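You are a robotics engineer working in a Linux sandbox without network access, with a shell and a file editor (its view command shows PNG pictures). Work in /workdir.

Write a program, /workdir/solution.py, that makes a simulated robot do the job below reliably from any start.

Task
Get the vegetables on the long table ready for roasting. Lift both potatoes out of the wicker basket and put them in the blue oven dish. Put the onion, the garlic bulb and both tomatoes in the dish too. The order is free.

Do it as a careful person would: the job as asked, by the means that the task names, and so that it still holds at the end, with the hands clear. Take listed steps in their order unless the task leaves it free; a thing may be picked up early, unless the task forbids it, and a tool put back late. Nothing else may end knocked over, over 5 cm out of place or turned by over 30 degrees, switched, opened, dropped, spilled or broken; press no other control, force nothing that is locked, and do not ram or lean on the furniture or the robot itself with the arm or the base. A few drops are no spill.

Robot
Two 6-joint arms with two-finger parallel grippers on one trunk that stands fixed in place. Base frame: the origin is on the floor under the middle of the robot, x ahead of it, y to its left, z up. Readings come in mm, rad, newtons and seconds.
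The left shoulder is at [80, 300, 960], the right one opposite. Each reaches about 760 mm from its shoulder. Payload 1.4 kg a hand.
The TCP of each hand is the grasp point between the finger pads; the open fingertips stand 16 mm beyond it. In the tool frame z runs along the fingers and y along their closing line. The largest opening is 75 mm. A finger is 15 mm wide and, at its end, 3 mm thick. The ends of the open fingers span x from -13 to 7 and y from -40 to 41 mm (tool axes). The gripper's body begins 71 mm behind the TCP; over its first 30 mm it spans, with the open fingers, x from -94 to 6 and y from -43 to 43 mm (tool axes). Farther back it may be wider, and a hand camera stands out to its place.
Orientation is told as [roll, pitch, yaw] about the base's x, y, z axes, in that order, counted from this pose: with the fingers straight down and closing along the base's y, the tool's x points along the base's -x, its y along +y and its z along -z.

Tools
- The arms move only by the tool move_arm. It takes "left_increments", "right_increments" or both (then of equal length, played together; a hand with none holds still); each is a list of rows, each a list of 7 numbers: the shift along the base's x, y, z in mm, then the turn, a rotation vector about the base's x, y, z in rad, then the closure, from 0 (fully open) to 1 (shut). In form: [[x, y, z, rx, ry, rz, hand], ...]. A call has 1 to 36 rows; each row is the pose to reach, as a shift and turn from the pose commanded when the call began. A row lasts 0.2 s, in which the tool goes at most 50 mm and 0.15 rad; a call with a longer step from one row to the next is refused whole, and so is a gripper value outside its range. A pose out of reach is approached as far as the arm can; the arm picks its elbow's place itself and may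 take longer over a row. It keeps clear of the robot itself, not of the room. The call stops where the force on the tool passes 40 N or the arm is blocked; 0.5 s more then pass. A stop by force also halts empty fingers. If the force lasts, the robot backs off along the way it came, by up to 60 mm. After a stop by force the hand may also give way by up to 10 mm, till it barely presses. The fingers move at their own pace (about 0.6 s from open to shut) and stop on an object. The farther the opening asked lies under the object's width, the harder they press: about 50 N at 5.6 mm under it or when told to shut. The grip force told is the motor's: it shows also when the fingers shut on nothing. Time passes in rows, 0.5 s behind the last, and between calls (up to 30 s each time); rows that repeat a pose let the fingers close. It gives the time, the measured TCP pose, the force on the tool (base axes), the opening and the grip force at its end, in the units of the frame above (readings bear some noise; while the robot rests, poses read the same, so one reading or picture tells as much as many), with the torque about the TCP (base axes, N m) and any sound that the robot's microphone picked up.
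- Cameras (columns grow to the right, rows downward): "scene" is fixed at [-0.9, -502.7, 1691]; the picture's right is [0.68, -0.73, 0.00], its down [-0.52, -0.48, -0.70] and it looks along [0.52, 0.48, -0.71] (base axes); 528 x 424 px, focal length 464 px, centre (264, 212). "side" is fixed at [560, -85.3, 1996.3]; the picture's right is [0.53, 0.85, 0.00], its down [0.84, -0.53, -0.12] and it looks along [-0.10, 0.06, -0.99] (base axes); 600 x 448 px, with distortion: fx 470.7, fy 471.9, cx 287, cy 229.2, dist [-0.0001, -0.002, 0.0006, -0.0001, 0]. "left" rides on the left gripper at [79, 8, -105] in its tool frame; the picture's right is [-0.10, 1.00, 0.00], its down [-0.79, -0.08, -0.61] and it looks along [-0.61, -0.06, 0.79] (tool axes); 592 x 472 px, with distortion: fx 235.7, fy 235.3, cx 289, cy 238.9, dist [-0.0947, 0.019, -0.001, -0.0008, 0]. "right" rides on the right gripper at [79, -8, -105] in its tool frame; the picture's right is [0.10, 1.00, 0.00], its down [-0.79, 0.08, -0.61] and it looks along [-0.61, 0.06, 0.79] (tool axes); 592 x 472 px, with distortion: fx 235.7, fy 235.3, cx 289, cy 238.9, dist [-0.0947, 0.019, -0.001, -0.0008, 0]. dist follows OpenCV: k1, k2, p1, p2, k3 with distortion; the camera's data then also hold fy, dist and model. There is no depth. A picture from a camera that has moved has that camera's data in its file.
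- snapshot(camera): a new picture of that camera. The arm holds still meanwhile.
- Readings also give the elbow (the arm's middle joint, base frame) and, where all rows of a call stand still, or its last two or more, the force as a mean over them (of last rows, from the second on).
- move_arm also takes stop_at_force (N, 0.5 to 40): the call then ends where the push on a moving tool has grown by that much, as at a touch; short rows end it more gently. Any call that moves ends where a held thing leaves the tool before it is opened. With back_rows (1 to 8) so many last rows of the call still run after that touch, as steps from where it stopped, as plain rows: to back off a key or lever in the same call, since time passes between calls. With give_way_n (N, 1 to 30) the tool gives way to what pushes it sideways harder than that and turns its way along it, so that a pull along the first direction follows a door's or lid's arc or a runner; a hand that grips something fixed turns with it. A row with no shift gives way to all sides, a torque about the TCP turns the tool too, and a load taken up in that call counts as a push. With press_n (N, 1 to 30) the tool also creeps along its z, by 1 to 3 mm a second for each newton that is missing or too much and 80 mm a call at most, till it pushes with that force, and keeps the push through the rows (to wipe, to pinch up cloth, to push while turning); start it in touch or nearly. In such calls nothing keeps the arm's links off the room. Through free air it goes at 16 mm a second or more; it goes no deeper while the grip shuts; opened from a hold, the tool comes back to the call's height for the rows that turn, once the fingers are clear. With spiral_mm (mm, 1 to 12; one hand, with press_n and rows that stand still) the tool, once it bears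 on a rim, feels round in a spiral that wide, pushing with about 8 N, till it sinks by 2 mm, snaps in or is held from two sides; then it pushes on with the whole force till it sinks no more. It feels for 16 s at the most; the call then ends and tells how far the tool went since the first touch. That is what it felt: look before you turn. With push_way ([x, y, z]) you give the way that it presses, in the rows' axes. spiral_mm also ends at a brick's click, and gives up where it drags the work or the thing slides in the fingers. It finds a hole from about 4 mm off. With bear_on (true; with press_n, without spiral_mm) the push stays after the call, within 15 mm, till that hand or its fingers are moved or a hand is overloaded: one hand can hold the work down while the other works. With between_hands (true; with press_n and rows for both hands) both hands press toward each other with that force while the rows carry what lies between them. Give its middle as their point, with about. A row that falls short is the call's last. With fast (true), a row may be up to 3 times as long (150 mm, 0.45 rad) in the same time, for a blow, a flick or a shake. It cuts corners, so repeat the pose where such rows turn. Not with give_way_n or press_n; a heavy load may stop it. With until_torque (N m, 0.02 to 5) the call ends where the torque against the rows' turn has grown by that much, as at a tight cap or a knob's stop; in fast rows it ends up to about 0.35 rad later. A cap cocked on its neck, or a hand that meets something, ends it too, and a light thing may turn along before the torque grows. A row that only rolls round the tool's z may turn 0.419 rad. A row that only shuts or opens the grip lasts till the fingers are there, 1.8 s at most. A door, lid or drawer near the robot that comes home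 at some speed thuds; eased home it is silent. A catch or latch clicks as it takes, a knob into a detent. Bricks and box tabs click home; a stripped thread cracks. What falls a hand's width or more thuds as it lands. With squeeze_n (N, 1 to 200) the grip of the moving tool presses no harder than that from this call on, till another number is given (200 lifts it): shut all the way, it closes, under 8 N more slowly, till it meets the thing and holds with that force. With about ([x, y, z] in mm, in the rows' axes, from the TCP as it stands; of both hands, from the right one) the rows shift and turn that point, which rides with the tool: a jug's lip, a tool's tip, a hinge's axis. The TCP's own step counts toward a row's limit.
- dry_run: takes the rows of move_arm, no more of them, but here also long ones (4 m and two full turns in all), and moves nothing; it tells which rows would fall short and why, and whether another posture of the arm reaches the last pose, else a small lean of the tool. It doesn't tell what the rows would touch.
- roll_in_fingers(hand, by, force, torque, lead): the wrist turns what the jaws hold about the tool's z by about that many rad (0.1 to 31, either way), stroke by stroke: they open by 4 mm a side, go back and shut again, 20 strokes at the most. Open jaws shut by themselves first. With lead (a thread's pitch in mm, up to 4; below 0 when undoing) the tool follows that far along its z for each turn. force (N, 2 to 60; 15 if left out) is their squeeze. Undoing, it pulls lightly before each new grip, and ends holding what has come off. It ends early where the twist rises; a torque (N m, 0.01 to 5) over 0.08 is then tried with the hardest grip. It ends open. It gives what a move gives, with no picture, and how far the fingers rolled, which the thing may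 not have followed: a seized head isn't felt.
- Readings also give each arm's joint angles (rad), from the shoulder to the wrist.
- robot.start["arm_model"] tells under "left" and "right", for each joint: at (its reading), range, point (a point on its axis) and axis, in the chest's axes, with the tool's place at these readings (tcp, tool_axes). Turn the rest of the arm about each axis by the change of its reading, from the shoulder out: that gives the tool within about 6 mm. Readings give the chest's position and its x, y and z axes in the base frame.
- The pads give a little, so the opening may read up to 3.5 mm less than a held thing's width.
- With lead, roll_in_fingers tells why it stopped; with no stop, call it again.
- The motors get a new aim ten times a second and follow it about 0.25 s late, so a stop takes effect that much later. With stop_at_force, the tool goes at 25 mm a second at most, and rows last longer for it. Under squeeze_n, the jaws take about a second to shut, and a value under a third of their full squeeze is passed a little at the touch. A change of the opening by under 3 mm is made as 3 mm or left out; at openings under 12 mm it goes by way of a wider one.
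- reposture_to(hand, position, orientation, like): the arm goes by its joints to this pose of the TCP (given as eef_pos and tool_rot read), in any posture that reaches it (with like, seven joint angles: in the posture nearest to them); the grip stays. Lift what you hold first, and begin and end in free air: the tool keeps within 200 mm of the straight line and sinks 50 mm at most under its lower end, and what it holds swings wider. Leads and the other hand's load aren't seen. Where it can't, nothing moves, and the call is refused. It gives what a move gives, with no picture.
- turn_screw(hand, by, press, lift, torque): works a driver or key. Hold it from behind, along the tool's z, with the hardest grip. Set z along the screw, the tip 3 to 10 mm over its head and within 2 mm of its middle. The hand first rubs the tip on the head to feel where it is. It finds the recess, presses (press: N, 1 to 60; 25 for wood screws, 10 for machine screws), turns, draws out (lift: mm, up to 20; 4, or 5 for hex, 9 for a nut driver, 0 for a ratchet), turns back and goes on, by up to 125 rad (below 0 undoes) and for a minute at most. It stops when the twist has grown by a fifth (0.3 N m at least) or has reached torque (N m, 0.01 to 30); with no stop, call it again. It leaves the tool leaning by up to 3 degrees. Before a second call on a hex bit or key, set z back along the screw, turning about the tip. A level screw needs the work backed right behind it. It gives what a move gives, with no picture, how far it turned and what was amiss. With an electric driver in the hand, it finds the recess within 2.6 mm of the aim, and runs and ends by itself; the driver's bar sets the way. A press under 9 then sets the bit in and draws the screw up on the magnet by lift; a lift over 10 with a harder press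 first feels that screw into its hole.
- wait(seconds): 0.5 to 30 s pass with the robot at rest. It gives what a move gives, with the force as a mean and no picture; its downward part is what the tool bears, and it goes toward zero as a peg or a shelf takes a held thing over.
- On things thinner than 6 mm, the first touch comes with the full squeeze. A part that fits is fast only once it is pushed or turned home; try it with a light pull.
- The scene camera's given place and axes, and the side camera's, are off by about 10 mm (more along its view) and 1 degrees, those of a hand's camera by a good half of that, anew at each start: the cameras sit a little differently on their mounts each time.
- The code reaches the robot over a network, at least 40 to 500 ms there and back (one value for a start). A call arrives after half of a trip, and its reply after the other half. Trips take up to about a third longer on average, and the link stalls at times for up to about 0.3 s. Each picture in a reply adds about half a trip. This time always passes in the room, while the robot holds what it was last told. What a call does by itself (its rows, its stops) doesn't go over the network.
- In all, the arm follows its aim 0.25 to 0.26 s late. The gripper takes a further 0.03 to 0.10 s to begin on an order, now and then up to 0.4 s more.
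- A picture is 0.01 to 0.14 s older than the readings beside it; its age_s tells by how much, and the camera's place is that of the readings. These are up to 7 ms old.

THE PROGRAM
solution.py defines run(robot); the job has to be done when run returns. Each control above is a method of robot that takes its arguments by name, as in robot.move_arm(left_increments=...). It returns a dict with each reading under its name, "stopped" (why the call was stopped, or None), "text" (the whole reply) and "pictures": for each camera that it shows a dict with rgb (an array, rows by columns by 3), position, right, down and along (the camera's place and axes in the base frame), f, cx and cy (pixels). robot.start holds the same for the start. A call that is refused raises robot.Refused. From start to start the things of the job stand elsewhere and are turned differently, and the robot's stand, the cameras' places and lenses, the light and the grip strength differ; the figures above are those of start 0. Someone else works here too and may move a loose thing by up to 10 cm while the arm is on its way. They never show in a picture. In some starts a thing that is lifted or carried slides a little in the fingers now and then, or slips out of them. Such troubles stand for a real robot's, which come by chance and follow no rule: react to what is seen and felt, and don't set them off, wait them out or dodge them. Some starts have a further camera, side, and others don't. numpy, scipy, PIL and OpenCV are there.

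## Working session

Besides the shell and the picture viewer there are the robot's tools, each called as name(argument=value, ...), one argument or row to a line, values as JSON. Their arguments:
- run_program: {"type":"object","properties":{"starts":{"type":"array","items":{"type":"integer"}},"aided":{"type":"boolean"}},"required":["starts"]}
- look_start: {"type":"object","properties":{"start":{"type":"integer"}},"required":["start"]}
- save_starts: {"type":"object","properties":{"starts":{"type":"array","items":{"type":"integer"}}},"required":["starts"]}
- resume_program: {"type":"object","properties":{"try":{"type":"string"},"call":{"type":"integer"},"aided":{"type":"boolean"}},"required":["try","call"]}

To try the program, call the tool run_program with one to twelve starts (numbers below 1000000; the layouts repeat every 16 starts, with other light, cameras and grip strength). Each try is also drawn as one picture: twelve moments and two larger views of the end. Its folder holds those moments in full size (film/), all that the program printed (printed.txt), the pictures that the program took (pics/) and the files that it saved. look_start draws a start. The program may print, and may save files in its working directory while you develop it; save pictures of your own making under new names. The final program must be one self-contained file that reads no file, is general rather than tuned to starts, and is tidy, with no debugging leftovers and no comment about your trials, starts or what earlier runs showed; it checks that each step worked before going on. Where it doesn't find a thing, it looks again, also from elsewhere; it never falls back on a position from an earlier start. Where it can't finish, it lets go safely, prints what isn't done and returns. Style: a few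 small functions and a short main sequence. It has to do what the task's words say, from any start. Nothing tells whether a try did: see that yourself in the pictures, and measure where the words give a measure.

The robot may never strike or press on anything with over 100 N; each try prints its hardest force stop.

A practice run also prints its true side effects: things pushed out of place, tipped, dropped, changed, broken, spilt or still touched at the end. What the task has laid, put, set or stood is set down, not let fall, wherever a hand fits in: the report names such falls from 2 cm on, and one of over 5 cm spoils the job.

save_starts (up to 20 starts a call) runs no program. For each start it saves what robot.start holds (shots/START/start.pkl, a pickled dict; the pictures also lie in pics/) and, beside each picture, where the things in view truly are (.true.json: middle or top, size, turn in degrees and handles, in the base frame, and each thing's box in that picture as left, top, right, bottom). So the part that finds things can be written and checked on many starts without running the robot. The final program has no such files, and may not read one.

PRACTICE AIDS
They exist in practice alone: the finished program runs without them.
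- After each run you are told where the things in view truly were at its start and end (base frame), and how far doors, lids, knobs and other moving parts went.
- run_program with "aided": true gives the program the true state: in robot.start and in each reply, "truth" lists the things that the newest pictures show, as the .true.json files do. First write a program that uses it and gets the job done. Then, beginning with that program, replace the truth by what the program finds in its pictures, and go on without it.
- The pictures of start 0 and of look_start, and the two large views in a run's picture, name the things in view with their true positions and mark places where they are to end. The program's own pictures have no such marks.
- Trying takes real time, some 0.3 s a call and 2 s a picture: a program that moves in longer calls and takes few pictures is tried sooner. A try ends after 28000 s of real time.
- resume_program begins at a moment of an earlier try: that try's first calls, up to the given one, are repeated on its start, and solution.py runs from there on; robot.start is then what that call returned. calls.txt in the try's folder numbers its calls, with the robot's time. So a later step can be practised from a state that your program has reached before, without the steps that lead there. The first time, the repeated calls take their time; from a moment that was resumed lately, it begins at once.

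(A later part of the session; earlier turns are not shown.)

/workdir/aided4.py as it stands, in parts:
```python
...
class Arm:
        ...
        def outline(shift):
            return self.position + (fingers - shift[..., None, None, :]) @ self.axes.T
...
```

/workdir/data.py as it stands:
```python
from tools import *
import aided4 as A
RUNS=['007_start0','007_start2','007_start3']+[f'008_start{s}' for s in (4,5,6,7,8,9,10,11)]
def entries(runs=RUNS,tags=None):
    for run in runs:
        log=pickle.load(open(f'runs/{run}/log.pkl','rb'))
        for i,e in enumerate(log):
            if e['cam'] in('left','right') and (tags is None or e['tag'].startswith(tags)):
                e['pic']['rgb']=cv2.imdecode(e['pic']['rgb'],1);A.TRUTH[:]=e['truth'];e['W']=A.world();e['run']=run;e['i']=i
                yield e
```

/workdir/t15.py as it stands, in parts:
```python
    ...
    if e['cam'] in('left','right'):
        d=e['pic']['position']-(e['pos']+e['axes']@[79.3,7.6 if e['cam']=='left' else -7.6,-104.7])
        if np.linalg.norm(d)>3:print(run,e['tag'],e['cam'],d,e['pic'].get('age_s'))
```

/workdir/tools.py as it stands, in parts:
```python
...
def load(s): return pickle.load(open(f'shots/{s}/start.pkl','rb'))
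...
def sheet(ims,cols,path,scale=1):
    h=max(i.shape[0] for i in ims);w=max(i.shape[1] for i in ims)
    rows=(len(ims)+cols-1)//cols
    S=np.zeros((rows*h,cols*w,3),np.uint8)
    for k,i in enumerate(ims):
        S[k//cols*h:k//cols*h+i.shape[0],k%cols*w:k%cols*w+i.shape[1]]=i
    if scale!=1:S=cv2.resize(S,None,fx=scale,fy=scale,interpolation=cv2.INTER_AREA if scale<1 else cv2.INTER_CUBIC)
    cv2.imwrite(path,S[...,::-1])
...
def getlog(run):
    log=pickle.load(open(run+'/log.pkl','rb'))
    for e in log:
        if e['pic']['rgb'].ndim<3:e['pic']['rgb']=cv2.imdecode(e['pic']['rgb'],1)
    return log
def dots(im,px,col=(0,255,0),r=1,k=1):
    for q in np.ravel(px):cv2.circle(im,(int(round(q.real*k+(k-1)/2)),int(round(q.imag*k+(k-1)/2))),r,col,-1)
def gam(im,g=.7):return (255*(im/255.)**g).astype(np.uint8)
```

View /workdir/v/a.png

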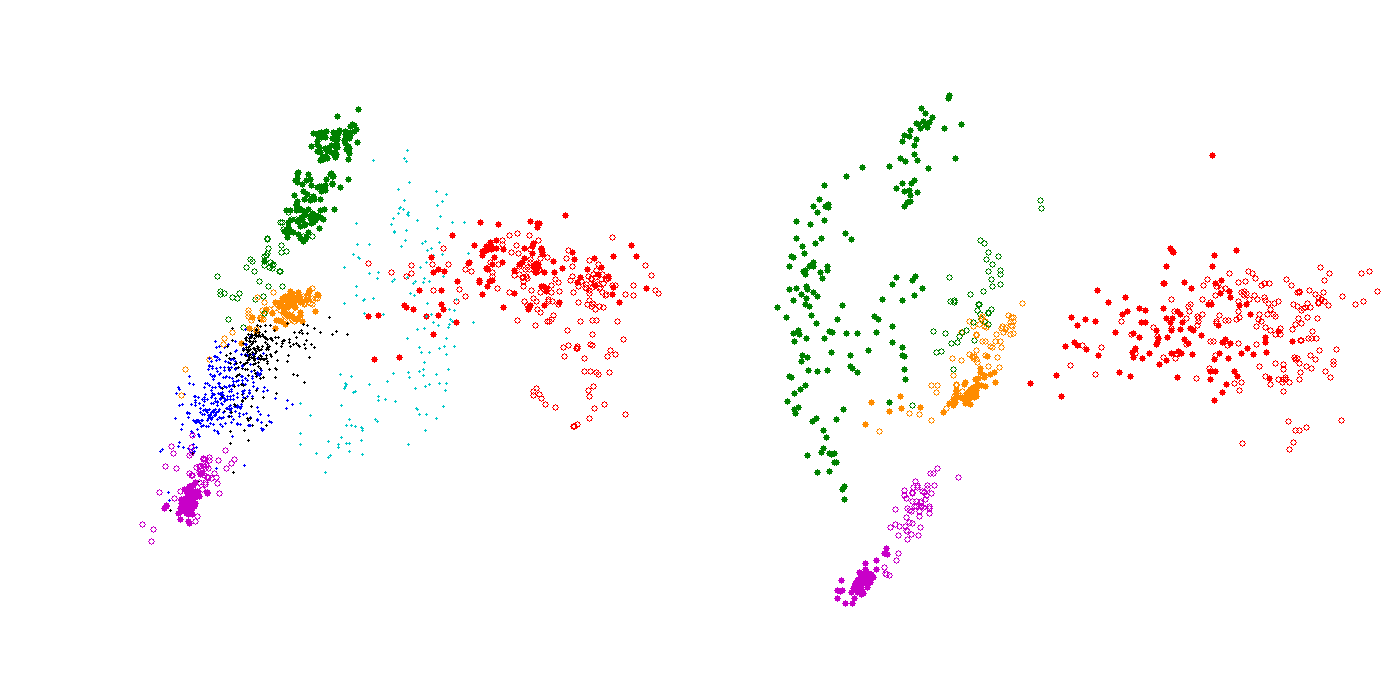

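```bash
cd /workdir; cat > see.py <<'EOF'
import itertools
from dataclasses import dataclass
from functools import cached_property

import cv2
import numpy as np
from scipy.optimize import least_squares
from scipy.spatial.transform import Rotation

TABLE = 905.0
UP = np.array([0.0, 0.0, 1.0])
RADII = {"potato": (35, 23, 20.5), "onion": (30, 30, 27), "garlic": (24, 24, 16.5), "tomato": (27.5, 27.5, 23)}
VESSELS = {"dish": ((148.5, 107.5), 30, 60, 6, ((0, 45, 54), (2, 18, 26)), 27),
           "basket": ((101, 101), 101, 83, 6, ((0, 35, 62, 79), (2, 13, 28, 50)), 0)}
COLOURS = {"potato": (0.06, 0.56, 0.06, 0.15), "onion": (0.12, 0.40, 0.07, 0.07), "garlic": (0.05, 0.09, 0.07, 0.08),
           "tomato": (0.78, 0.43, 0.3, 0.2), "dish": (-0.2, -0.75, 0.4, 0.4), "basket": (0.2, 0.8, 0.25, 0.3)}
RING = np.array([(np.cos(a), np.sin(a), 0) for a in np.arange(32) * np.pi / 16])

def unit(v):
    return v / np.linalg.norm(v, axis=-1, keepdims=True)

def spin(vector):
    return Rotation.from_rotvec(vector).as_matrix()

def grid(*axes):
    return np.stack(np.meshgrid(*axes, indexing="ij"), -1).reshape(-1, len(axes)).astype(float)

def polyline(corners, count):
    length = np.r_[0, np.cumsum(np.linalg.norm(np.diff(corners, axis=0), axis=1))]
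    return np.stack([np.interp(np.linspace(0, length[-1], count), length, c) for c in corners.T], -1)

def attitude(poses):
    return Rotation.from_euler("zxy", poses[..., 3:6]).as_matrix()

def rim(kind):
    half, corner = VESSELS[kind][:2]
    way = RING @ spin(0.1 * UP)
    points = corner * way + np.sign(way) * np.r_[np.array(half) - corner, 0]
    return polyline(np.r_[points, points[:1]], 65)[:-1]
RIMS={k:rim(k) for k in VESSELS}

def outlines(eye, kind, poses):
    if kind in VESSELS:
        return poses[..., None, :3] + RIMS[kind] @ attitude(poses).swapaxes(-1, -2)
    axes, radii = attitude(poses), np.multiply(RADII[kind], poses[..., None, 6:])
    sight = (eye - poses[..., None, :3]) @ axes / radii
    far = np.linalg.norm(sight, axis=-1, keepdims=True)
    side = unit(np.cross(sight, (0.01, 0.02, 1)))
    ring = RING[:, :1] * side + RING[:, 1:2] * np.cross(sight / far, side)
    return poses[..., None, :3] + (sight / far**2 + ring * np.sqrt(np.maximum(1 - far**-2, 0.01))) * radii @ axes.swapaxes(-1, -2)

@dataclass(eq=False)
class Thing:
    kind: str
    pose: np.ndarray
    score: float = 0.0
    @property
    def centre(self):
        return self.pose[:3]
    @property
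    def axes(self):
        return attitude(self.pose)
    def local(self, points):
        return (points - self.centre) @ self.axes
    def beyond_rim(self, points):
        half, corner = VESSELS[self.kind][:2]
        q = abs(self.local(points)[..., :2]) - half + corner
        return np.linalg.norm(np.maximum(q, 0), axis=-1) + np.minimum(q.max(-1), 0) - corner
    def gap(self, points):
        local = self.local(points)
        if self.kind in RADII:
            return np.linalg.norm(local, axis=-1) * (1 - 1 / (1e-6+np.linalg.norm(local / RADII[self.kind], axis=-1)))
        half, _, height, floor, wall, handle = VESSELS[self.kind]
        beyond, depth = self.beyond_rim(points), -local[..., 2]
        inside = np.minimum(-beyond - np.interp(depth, *wall), height - floor - depth + 3)
        outside = beyond - 3 - handle * (abs(local[..., 1]) < 0.65 * half[1])
        return np.maximum(np.maximum(inside, outside), -depth - 3)
    def hides(self, eye, points):
        low, high = self.local(points)[..., 2:], self.local(eye)[2]
        crossing = points + np.clip(low / (low - high), 0, 1) * (eye - points)
        return (self.beyond_rim(points) < 0) != (self.beyond_rim(crossing) < 0)

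class View:
    def __init__(self, picture, shift=0.0):
        self.picture, self.eye = picture, picture["position"] + shift
        self.axes = np.array([picture["right"], picture["down"], picture["along"]])
        self.fields = {}
    def log(self, blur):
        return np.log(cv2.GaussianBlur(self.picture["rgb"].astype(np.float32), (0, 0), blur) + 12)
    def edges(self, blur):
        if blur not in self.fields:
            tone = self.log(blur) @ np.float32([[1/3, 2, 0], [1/3, -2, 1.5], [1/3, 0, -1.5]])
            slope = (cv2.Sobel(tone, -1, 1, 0) + 1j * cv2.Sobel(tone, -1, 0, 1)) * blur / 8
            power = (abs(slope) ** 2).sum(2)
            field = (slope**2).sum(2) / (power / 2 + cv2.GaussianBlur(power, (0, 0), 3 * blur) + 0.015**2)
            self.fields[blur] = np.dstack([field.real, field.imag]).astype(np.float32)
        return self.fields[blur]
    def likeness(self, kind):
        if kind not in self.fields:
            hue = self.log(1) @ np.float32([[1, 0], [-1.55, 1], [0.55, -1]])
            self.fields[kind] = np.exp(-(((hue - COLOURS[kind][:2]) / COLOURS[kind][2:]) ** 2).sum(2) / 2).astype(np.float32)
        return self.fields[kind]
    def pixels(self, points):
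        x, y, z = np.moveaxis((points - self.eye) @ self.axes.T, -1, 0)
        k1, k2, p1, p2, k3 = self.picture.get("dist", np.zeros(5))
        z = np.maximum(z, np.hypot(x, y) / 2.5)
        x, y = x / z, y / z
        r = x * x + y * y
        gain = 1 + r * (k1 + r * (k2 + r * k3))
        x, y = x * gain + 2 * p1 * x * y + p2 * (r + 2 * x * x), y * gain + 2 * p2 * x * y + p1 * (r + 2 * y * y)
        f = self.picture["f"]
        return self.picture["cx"] + f * x + 1j * (self.picture["cy"] + self.picture.get("fy", f) * y)
    def shows(self, pixels):
        height, width = self.picture["rgb"].shape[:2]
        return (abs(pixels.real - width / 2) < width / 2 - 2) & (abs(pixels.imag - height / 2) < height / 2 - 2)
    def sample(self, image, pixels):
        flat = pixels.reshape(-1, pixels.shape[-1])
        parts = [cv2.remap(image, p.real.astype(np.float32), p.imag.astype(np.float32), cv2.INTER_LINEAR)
                 for p in np.array_split(flat, 1 + len(flat) // 30000)]
        return np.concatenate(parts).reshape(pixels.shape + image.shape[2:])
    def trace(self, outlines):
        pixels = self.pixels(outlines)
        step = np.gradient(pixels, axis=-1)
        return pixels, 1j * step / (abs(step) + 1e-9)
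    def match(self, pixels, normals, blur):
        edge = self.sample(self.edges(blur), pixels)
        return ((edge[..., 0] + 1j * edge[..., 1]) * normals.conj() ** 2).real
    def refine(self, outline, guess, sigma, widths):
        pose = guess
        for width in widths:
            pixels, normals = self.trace(outline(pose))
            steps = np.linspace(-width, width, 25)
            match = self.match(pixels[..., None] + normals[..., None] * steps, normals[..., None], max(1, width // 3)) * np.exp(-(steps / width) ** 2 / 3)
            found, weight = pixels + normals * steps[match.argmax(-1)], np.clip(match.max(-1) - 0.2, 0, 1)
            def misfit(p):
                return np.r_[np.ravel(weight * ((self.pixels(outline(p)) - found) * normals.conj()).real * 3 / width), (p - guess) / sigma]
            pose = least_squares(misfit, pose, loss="soft_l1", x_scale=sigma, xtol=1e-4, ftol=1e-3).x
        return pose

def rim_scores(view, kind, poses, blur):
    points = outlines(view.eye, kind, poses)
    pixels, normals = view.trace(points)
    facing = ((points - poses[:, None, :3]) * unit(view.eye - points) * (1, 1, 0)).sum(-1) > 25
    wall = view.sample(view.likeness(kind), view.pixels(points - 18 * UP))
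    return view.match(pixels, normals, blur).mean(-1) + 0.5 * (wall * facing).sum(-1) / (facing.sum(-1) + 5)

def find_vessel(view, kind, around, span):
    yaws = np.arange(0, np.pi, 0.1) if kind == "dish" else [0]
    poses = grid(np.arange(-span[0], span[0], 12) + around[0], np.arange(-span[1], span[1], 12) + around[1], [TABLE + VESSELS[kind][2]], yaws, [0], [0], [1])
    scores = rim_scores(view, kind, poses, 5)
    sigma = np.array([20, 20, 12, 0.1 if kind == "dish" else 1e-3, 0.05, 0.05, 1e-3])
    fits = np.array([view.refine(lambda p: outlines(view.eye, kind, p), pose, sigma, (15, 9, 5, 3)) for pose in poses[np.argsort(-scores)[:5]]])
    scores = rim_scores(view, kind, fits, 1)
    return Thing(kind, fits[scores.argmax()], scores.max())
EOF
cat > t18.py <<'EOF'
from data import *
import see,time,sys
from see import *
np.set_printoptions(precision=2,suppress=True,linewidth=200)
res=[];ims=[]
for e in entries(RUNS[int(sys.argv[1])::2],tags=('survey','dish','basket')):
    if e['tag']=='survey' and e['i']%3:continue
    v=View(e['pic'],e['axes']@e['mount'])
    for t in e['W']:
        if t.kind not in VESSELS:continue
        if t.kind=='basket' and (e['cam']=='left' or e['tag']=='dish') or t.kind=='dish' and e['tag']=='basket':continue
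        t0=time.time();f=find_vessel(v,t.kind,t.centre+np.random.uniform(-50,50,3),(100,100))
        err=np.r_[f.centre-t.centre,np.degrees((f.pose[3]-t.yaw+np.pi/2)%np.pi-np.pi/2)*(t.kind=='dish'),np.degrees(f.pose[4:6])]
        res.append((e['run'],e['i'],e['tag'],e['cam'],t.kind,f.score,err,time.time()-t0,f.pose))
pickle.dump(res,open(f'ves{sys.argv[1]}.pkl','wb'))
EOF
export OMP_NUM_THREADS=1; (python3 t18.py 0 & python3 t18.py 1; wait); cat > t19.py <<'EOF'
import pickle,numpy as np
np.set_printoptions(precision=2,suppress=True,linewidth=200)
R=pickle.load(open('ves0.pkl','rb'))+pickle.load(open('ves1.pkl','rb'))
for key in sorted({r[2:5] for r in R}):
    r=[x for x in R if x[2:5]==key];E=np.array([x[6] for x in r])
    print(key,len(r),'score',np.percentile([x[5] for x in r],[0,10,50]),'rms',np.sqrt((E**2).mean(0)),'max',abs(E).max(0),'%.1fs'%np.mean([x[7] for x in r]))
for r in sorted(R,key=lambda r:r[5])[:12]:print(r[:5],'%.2f'%r[5],r[6])
EOF
python3 t19.py
```

```text
('basket', 'right', 'basket') 25 score [0.57 0.63 0.86] rms [10.42 11.1  11.64  0.    3.34  5.93] max [34.81 37.61 25.25  0.   12.13 19.33] 0.3s
('dish', 'left', 'dish') 41 score [0.41 0.53 0.73] rms [8.56 9.31 7.48 2.17 2.33 2.74] max [45.39 22.01 22.2   4.65  4.95  7.97] 0.5s
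('dish', 'right', 'dish') 20 score [0.56 0.65 0.8 ] rms [6.5  7.71 6.19 2.02 3.96 1.78] max [23.53 18.92 10.86  3.72 11.86  4.83] 0.5s
('survey', 'left', 'dish') 22 score [0.71 0.86 0.99] rms [25.46 30.76 11.42 25.44  2.12  2.09] max [68.87 88.79 27.19 85.05  5.63  4.57] 0.5s
('survey', 'right', 'basket') 26 score [0.94 0.98 1.05] rms [11.74 10.88 14.11  0.    2.86  2.64] max [38.5  42.25 34.57  0.   11.6   4.58] 0.1s
('survey', 'right', 'dish') 26 score [0.75 0.78 1.02] rms [15.1  18.54  6.73 17.52  1.88  2.42] max [51.   46.94 10.99 88.66  4.12  4.98] 0.5s
('008_start11', 45, 'dish', 'left', 'dish') 0.41 [45.39 21.51 -2.   -3.06 -1.1   2.46]
('008_start5', 15, 'dish', 'left', 'dish') 0.51 [-8.5  22.01 -6.36  1.39  1.12  7.97]
('008_start11', 35, 'dish', 'left', 'dish') 0.52 [ -0.98 -14.38  -3.91  -0.56   2.48   3.34]
('008_start11', 15, 'dish', 'left', 'dish') 0.52 [ -0.08 -13.99  -6.39  -0.96   1.31   2.79]
('008_start5', 64, 'dish', 'left', 'dish') 0.53 [-8.3  21.79 -6.16  1.47  1.35  7.54]
('008_start5', 82, 'dish', 'right', 'dish') 0.56 [ 1.32  7.29 -6.08  2.35 -3.54 -2.39]
('008_start11', 25, 'dish', 'left', 'dish') 0.57 [  2.27  -3.35 -10.43  -1.11   4.4   -0.12]
('008_start5', 8, 'basket', 'right', 'basket') 0.57 [ 34.81 -25.4  -12.03   0.     1.81  -1.5 ]
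('008_start5', 86, 'basket', 'right', 'basket') 0.58 [ 17.56   0.23 -22.95   0.    -6.92 -19.33]
('008_start7', 45, 'dish', 'left', 'dish') 0.60 [ 8.6  -8.67  2.54  3.06  3.61 -2.7 ]
('008_start7', 25, 'dish', 'left', 'dish') 0.60 [ 8.1  -9.51  4.31  3.24  4.26 -2.18]
('008_start9', 45, 'dish', 'left', 'dish') 0.61 [-2.46 18.17  9.05 -0.91  1.51  5.21]
```

```bash
cd /workdir; cat > t20.py <<'EOF'
from data import *
from see import *
R=pickle.load(open('ves0.pkl','rb'))+pickle.load(open('ves1.pkl','rb'))
pick=sorted(R,key=lambda r:r[5])[:5]+sorted([r for r in R if r[4]=='basket'],key=lambda r:-abs(r[6][4:]).max())[:3]+sorted([r for r in R if r[4]=='dish'],key=lambda r:-abs(r[6][3]))[:2]+sorted([r for r in R if r[4]=='dish'],key=lambda r:-abs(r[6][4:]).max())[:2]
ims=[]
for r in pick:
    e=getlog('runs/'+r[0])[r[1]];v=View(e['pic'],e['axes']@e['mount']);im=gam(e['pic']['rgb'],.8)
    dots(im,v.pixels(outlines(v.eye,r[4],r[8])),r=2);cv2.putText(im,'%s %d %.2f'%(r[0],r[1],r[5]),(5,15),0,.6,(255,255,0),2);ims.append(im[:380])
sheet(ims,4,'v/a.png',.75)
EOF
python3 t20.py
```

```text
(no output)
```

View /workdir/v/a.png

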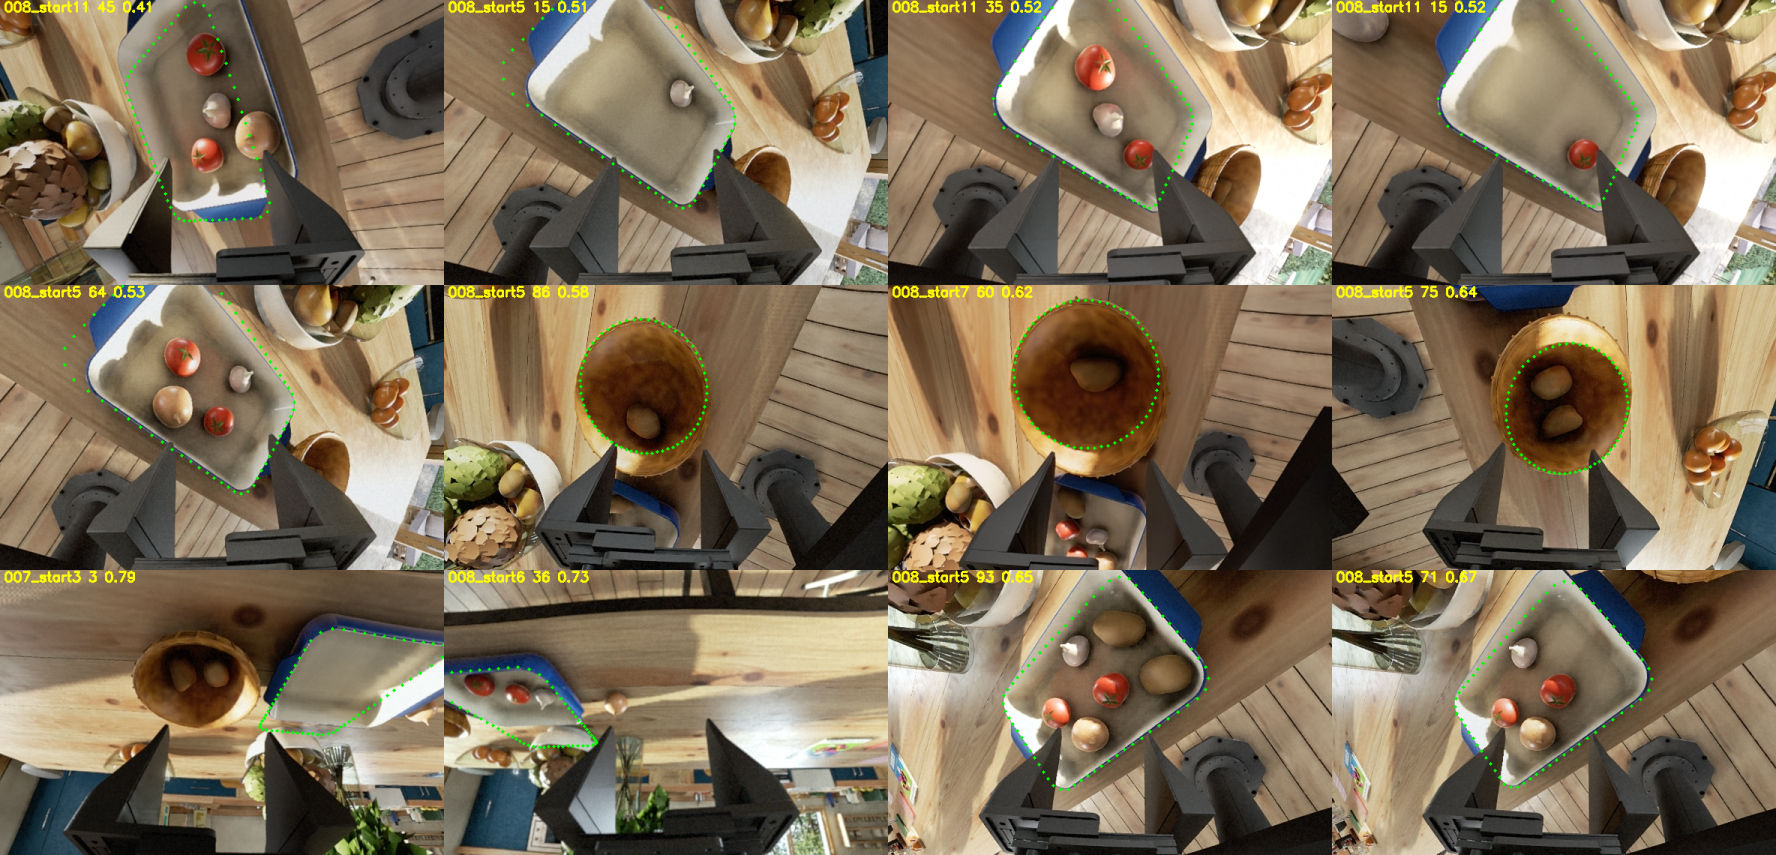

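```bash
cd /workdir; cat > t21.py <<'EOF'
from data import *
from see import *
R=pickle.load(open('ves0.pkl','rb'))+pickle.load(open('ves1.pkl','rb'))
ims=[]
for kind in('dish','basket'):
 for r in sorted([r for r in R if r[4]==kind and r[2]==kind],key=lambda r:-r[5])[:12:3]:
    e=getlog('runs/'+r[0])[r[1]];v=View(e['pic'],e['axes']@e['mount']);t=Thing(kind,r[8])
    g=grid(np.arange(-140,140,.7),np.arange(-200,200,.7),[0])[:,[1,0,2]];px=v.pixels(t.centre+g@t.axes.T).reshape(400,-1)
    im=v.sample(gam(e['pic']['rgb'],.8),px).copy()
    for p in RIMS[kind]:cv2.circle(im,(int((p[0]+200)/.7),int((p[1]+140)/.7)),1,(0,255,0),-1)
    ims.append(im)
sheet(ims,4,'v/a.png',.8)
EOF
python3 t21.py
```

```text
(no output)
```

View /workdir/v/a.png

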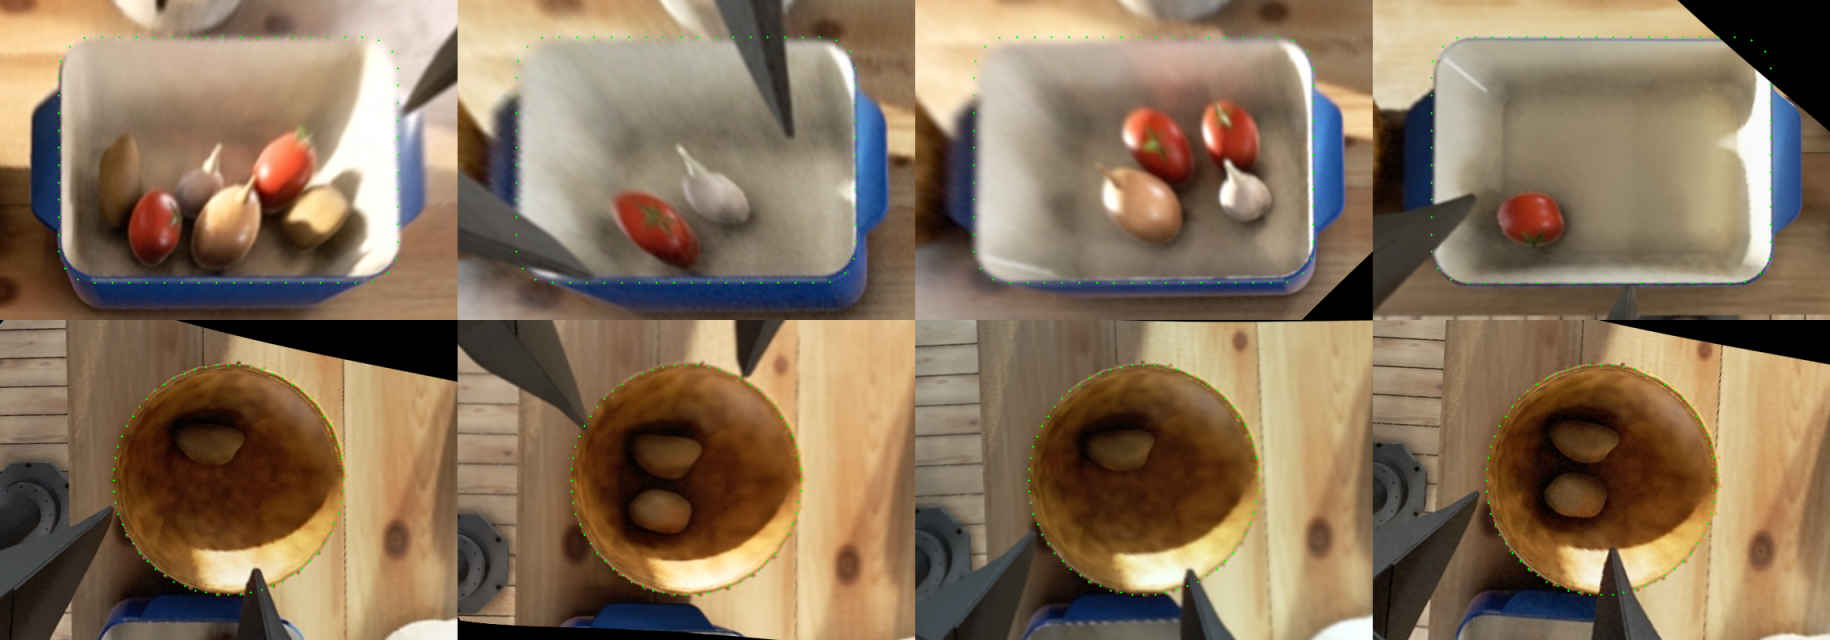

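```bash
cd /workdir && ls -la && cat see.py
```

```text
total 41916
drwxr-xr-x  7 agent agent     4096 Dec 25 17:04 .
drwxr-xr-x 22 root  root      4096 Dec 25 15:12 ..
-rw-r--r--  1 agent agent    18448 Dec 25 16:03 aided1.py
-rw-r--r--  1 agent agent    18353 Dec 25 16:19 aided2.py
-rw-r--r--  1 agent agent    20477 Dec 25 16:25 aided3.py
-rw-r--r--  1 agent agent    21305 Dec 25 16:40 aided4.py
-rw-r--r--  1 agent agent     2009 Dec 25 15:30 base.py
-rw-r--r--  1 agent agent 42479528 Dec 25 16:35 cams.pkl
-rw-r--r--  1 agent agent   150351 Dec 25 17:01 col.pkl
-rw-r--r--  1 agent agent      521 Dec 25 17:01 data.py
drwxr-xr-x  2 agent agent     4096 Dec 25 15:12 pics
-rw-r--r--  1 agent agent     6022 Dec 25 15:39 plan0.py
drwxr-xr-x 18 agent agent     4096 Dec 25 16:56 runs
-rw-r--r--  1 agent agent     8070 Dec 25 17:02 see.py
drwxr-xr-x 62 agent agent     4096 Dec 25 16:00 shots
-rw-r--r--  1 agent agent    20460 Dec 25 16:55 solution.py
drwxr-xr-x  3 agent agent     4096 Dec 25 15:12 start0
-rw-r--r--  1 agent agent     1453 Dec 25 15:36 t1.py
-rw-r--r--  1 agent agent     1119 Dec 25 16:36 t10.py
-rw-r--r--  1 agent agent      881 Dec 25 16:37 t11.py
-rw-r--r--  1 agent agent      365 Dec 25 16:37 t12.py
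-rw-r--r--  1 agent agent      823 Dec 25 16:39 t13.py
-rw-r--r--  1 agent agent      314 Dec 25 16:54 t14.py
-rw-r--r--  1 agent agent      341 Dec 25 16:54 t15.py
-rw-r--r--  1 agent agent     1349 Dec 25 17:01 t16.py
-rw-r--r--  1 agent agent     1001 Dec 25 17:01 t17.py
-rw-r--r--  1 agent agent      856 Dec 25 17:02 t18.py
-rw-r--r--  1 agent agent      495 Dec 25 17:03 t19.py
-rw-r--r--  1 agent agent     1355 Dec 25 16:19 t2.py
-rw-r--r--  1 agent agent      665 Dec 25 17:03 t20.py
-rw-r--r--  1 agent agent      637 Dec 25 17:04 t21.py
-rw-r--r--  1 agent agent      801 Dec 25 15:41 t3.py
-rw-r--r--  1 agent agent     2326 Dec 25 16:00 t4.py
-rw-r--r--  1 agent agent     1000 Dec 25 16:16 t5.py
-rw-r--r--  1 agent agent      583 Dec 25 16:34 t6.py
-rw-r--r--  1 agent agent      525 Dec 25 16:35 t7.py
-rw-r--r--  1 agent agent     1023 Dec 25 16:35 t8.py
-rw-r--r--  1 agent agent     1483 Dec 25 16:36 t9.py
-rw-r--r--  1 agent agent     2192 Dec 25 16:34 tools.py
drwxr-xr-x  2 agent agent     4096 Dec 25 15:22 v
-rw-r--r--  1 agent agent    19154 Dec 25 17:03 ves0.pkl
-rw-r--r--  1 agent agent    15250 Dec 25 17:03 ves1.pkl
-rw-r--r--  1 agent agent     2749 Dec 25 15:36 vis0.py
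import itertools
from dataclasses import dataclass
from functools import cached_property

import cv2
import numpy as np
from scipy.optimize import least_squares
from scipy.spatial.transform import Rotation

TABLE = 905.0
UP = np.array([0.0, 0.0, 1.0])
RADII = {"potato": (35, 23, 20.5), "onion": (30, 30, 27), "garlic": (24, 24, 16.5), "tomato": (27.5, 27.5, 23)}
VESSELS = {"dish": ((148.5, 107.5), 30, 60, 6, ((0, 45, 54), (2, 18, 26)), 27),
           "basket": ((101, 101), 101, 83, 6, ((0, 35, 62, 79), (2, 13, 28, 50)), 0)}
COLOURS = {"potato": (0.06, 0.56, 0.06, 0.15), "onion": (0.12, 0.40, 0.07, 0.07), "garlic": (0.05, 0.09, 0.07, 0.08),
           "tomato": (0.78, 0.43, 0.3, 0.2), "dish": (-0.2, -0.75, 0.4, 0.4), "basket": (0.2, 0.8, 0.25, 0.3)}
RING = np.array([(np.cos(a), np.sin(a), 0) for a in np.arange(32) * np.pi / 16])

def unit(v):
    return v / np.linalg.norm(v, axis=-1, keepdims=True)

def spin(vector):
    return Rotation.from_rotvec(vector).as_matrix()

def grid(*axes):
    return np.stack(np.meshgrid(*axes, indexing="ij"), -1).reshape(-1, len(axes)).astype(float)

def polyline(corners, count):
    length = np.r_[0, np.cumsum(np.linalg.norm(np.diff(corners, axis=0), axis=1))]
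    return np.stack([np.interp(np.linspace(0, length[-1], count), length, c) for c in corners.T], -1)

def attitude(poses):
    return Rotation.from_euler("zxy", poses[..., 3:6]).as_matrix()

def rim(kind):
    half, corner = VESSELS[kind][:2]
    way = RING @ spin(0.1 * UP)
    points = corner * way + np.sign(way) * np.r_[np.array(half) - corner, 0]
    return polyline(np.r_[points, points[:1]], 65)[:-1]
RIMS={k:rim(k) for k in VESSELS}

def outlines(eye, kind, poses):
    if kind in VESSELS:
        return poses[..., None, :3] + RIMS[kind] @ attitude(poses).swapaxes(-1, -2)
    axes, radii = attitude(poses), np.multiply(RADII[kind], poses[..., None, 6:])
    sight = (eye - poses[..., None, :3]) @ axes / radii
    far = np.linalg.norm(sight, axis=-1, keepdims=True)
    side = unit(np.cross(sight, (0.01, 0.02, 1)))
    ring = RING[:, :1] * side + RING[:, 1:2] * np.cross(sight / far, side)
    return poses[..., None, :3] + (sight / far**2 + ring * np.sqrt(np.maximum(1 - far**-2, 0.01))) * radii @ axes.swapaxes(-1, -2)

@dataclass(eq=False)
class Thing:
    kind: str
    pose: np.ndarray
    score: float = 0.0
    @property
    def centre(self):
        return self.pose[:3]
    @property
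    def axes(self):
        return attitude(self.pose)
    def local(self, points):
        return (points - self.centre) @ self.axes
    def beyond_rim(self, points):
        half, corner = VESSELS[self.kind][:2]
        q = abs(self.local(points)[..., :2]) - half + corner
        return np.linalg.norm(np.maximum(q, 0), axis=-1) + np.minimum(q.max(-1), 0) - corner
    def gap(self, points):
        local = self.local(points)
        if self.kind in RADII:
            return np.linalg.norm(local, axis=-1) * (1 - 1 / (1e-6+np.linalg.norm(local / RADII[self.kind], axis=-1)))
        half, _, height, floor, wall, handle = VESSELS[self.kind]
        beyond, depth = self.beyond_rim(points), -local[..., 2]
        inside = np.minimum(-beyond - np.interp(depth, *wall), height - floor - depth + 3)
        outside = beyond - 3 - handle * (abs(local[..., 1]) < 0.65 * half[1])
        return np.maximum(np.maximum(inside, outside), -depth - 3)
    def hides(self, eye, points):
        low, high = self.local(points)[..., 2:], self.local(eye)[2]
        crossing = points + np.clip(low / (low - high), 0, 1) * (eye - points)
        return (self.beyond_rim(points) < 0) != (self.beyond_rim(crossing) < 0)

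class View:
    def __init__(self, picture, shift=0.0):
        self.picture, self.eye = picture, picture["position"] + shift
        self.axes = np.array([picture["right"], picture["down"], picture["along"]])
        self.fields = {}
    def log(self, blur):
        return np.log(cv2.GaussianBlur(self.picture["rgb"].astype(np.float32), (0, 0), blur) + 12)
    def edges(self, blur):
        if blur not in self.fields:
            tone = self.log(blur) @ np.float32([[1/3, 2, 0], [1/3, -2, 1.5], [1/3, 0, -1.5]])
            slope = (cv2.Sobel(tone, -1, 1, 0) + 1j * cv2.Sobel(tone, -1, 0, 1)) * blur / 8
            power = (abs(slope) ** 2).sum(2)
            field = (slope**2).sum(2) / (power / 2 + cv2.GaussianBlur(power, (0, 0), 3 * blur) + 0.015**2)
            self.fields[blur] = np.dstack([field.real, field.imag]).astype(np.float32)
        return self.fields[blur]
    def likeness(self, kind):
        if kind not in self.fields:
            hue = self.log(1) @ np.float32([[1, 0], [-1.55, 1], [0.55, -1]])
            self.fields[kind] = np.exp(-(((hue - COLOURS[kind][:2]) / COLOURS[kind][2:]) ** 2).sum(2) / 2).astype(np.float32)
        return self.fields[kind]
    def pixels(self, points):
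        x, y, z = np.moveaxis((points - self.eye) @ self.axes.T, -1, 0)
        k1, k2, p1, p2, k3 = self.picture.get("dist", np.zeros(5))
        z = np.maximum(z, np.hypot(x, y) / 2.5)
        x, y = x / z, y / z
        r = x * x + y * y
        gain = 1 + r * (k1 + r * (k2 + r * k3))
        x, y = x * gain + 2 * p1 * x * y + p2 * (r + 2 * x * x), y * gain + 2 * p2 * x * y + p1 * (r + 2 * y * y)
        f = self.picture["f"]
        return self.picture["cx"] + f * x + 1j * (self.picture["cy"] + self.picture.get("fy", f) * y)
    def shows(self, pixels):
        height, width = self.picture["rgb"].shape[:2]
        return (abs(pixels.real - width / 2) < width / 2 - 2) & (abs(pixels.imag - height / 2) < height / 2 - 2)
    def sample(self, image, pixels):
        flat = pixels.reshape(-1, pixels.shape[-1])
        parts = [cv2.remap(image, p.real.astype(np.float32), p.imag.astype(np.float32), cv2.INTER_LINEAR)
                 for p in np.array_split(flat, 1 + len(flat) // 30000)]
        return np.concatenate(parts).reshape(pixels.shape + image.shape[2:])
    def trace(self, outlines):
        pixels = self.pixels(outlines)
        step = np.gradient(pixels, axis=-1)
        return pixels, 1j * step / (abs(step) + 1e-9)
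    def match(self, pixels, normals, blur):
        edge = self.sample(self.edges(blur), pixels)
        return ((edge[..., 0] + 1j * edge[..., 1]) * normals.conj() ** 2).real
    def refine(self, outline, guess, sigma, widths):
        pose = guess
        for width in widths:
            pixels, normals = self.trace(outline(pose))
            steps = np.linspace(-width, width, 25)
            match = self.match(pixels[..., None] + normals[..., None] * steps, normals[..., None], max(1, width // 3)) * np.exp(-(steps / width) ** 2 / 3)
            found, weight = pixels + normals * steps[match.argmax(-1)], np.clip(match.max(-1) - 0.2, 0, 1)
            def misfit(p):
                return np.r_[np.ravel(weight * ((self.pixels(outline(p)) - found) * normals.conj()).real * 3 / width), (p - guess) / sigma]
            pose = least_squares(misfit, pose, loss="soft_l1", x_scale=sigma, xtol=1e-4, ftol=1e-3).x
        return pose

def rim_scores(view, kind, poses, blur):
    points = outlines(view.eye, kind, poses)
    pixels, normals = view.trace(points)
    facing = ((points - poses[:, None, :3]) * unit(view.eye - points) * (1, 1, 0)).sum(-1) > 25
    wall = view.sample(view.likeness(kind), view.pixels(points - 18 * UP))
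    return view.match(pixels, normals, blur).mean(-1) + 0.5 * (wall * facing).sum(-1) / (facing.sum(-1) + 5)

def find_vessel(view, kind, around, span):
    yaws = np.arange(0, np.pi, 0.1) if kind == "dish" else [0]
    poses = grid(np.arange(-span[0], span[0], 12) + around[0], np.arange(-span[1], span[1], 12) + around[1], [TABLE + VESSELS[kind][2]], yaws, [0], [0], [1])
    scores = rim_scores(view, kind, poses, 5)
    sigma = np.array([20, 20, 12, 0.1 if kind == "dish" else 1e-3, 0.05, 0.05, 1e-3])
    fits = np.array([view.refine(lambda p: outlines(view.eye, kind, p), pose, sigma, (15, 9, 5, 3)) for pose in poses[np.argsort(-scores)[:5]]])
    scores = rim_scores(view, kind, fits, 1)
    return Thing(kind, fits[scores.argmax()], scores.max())
```

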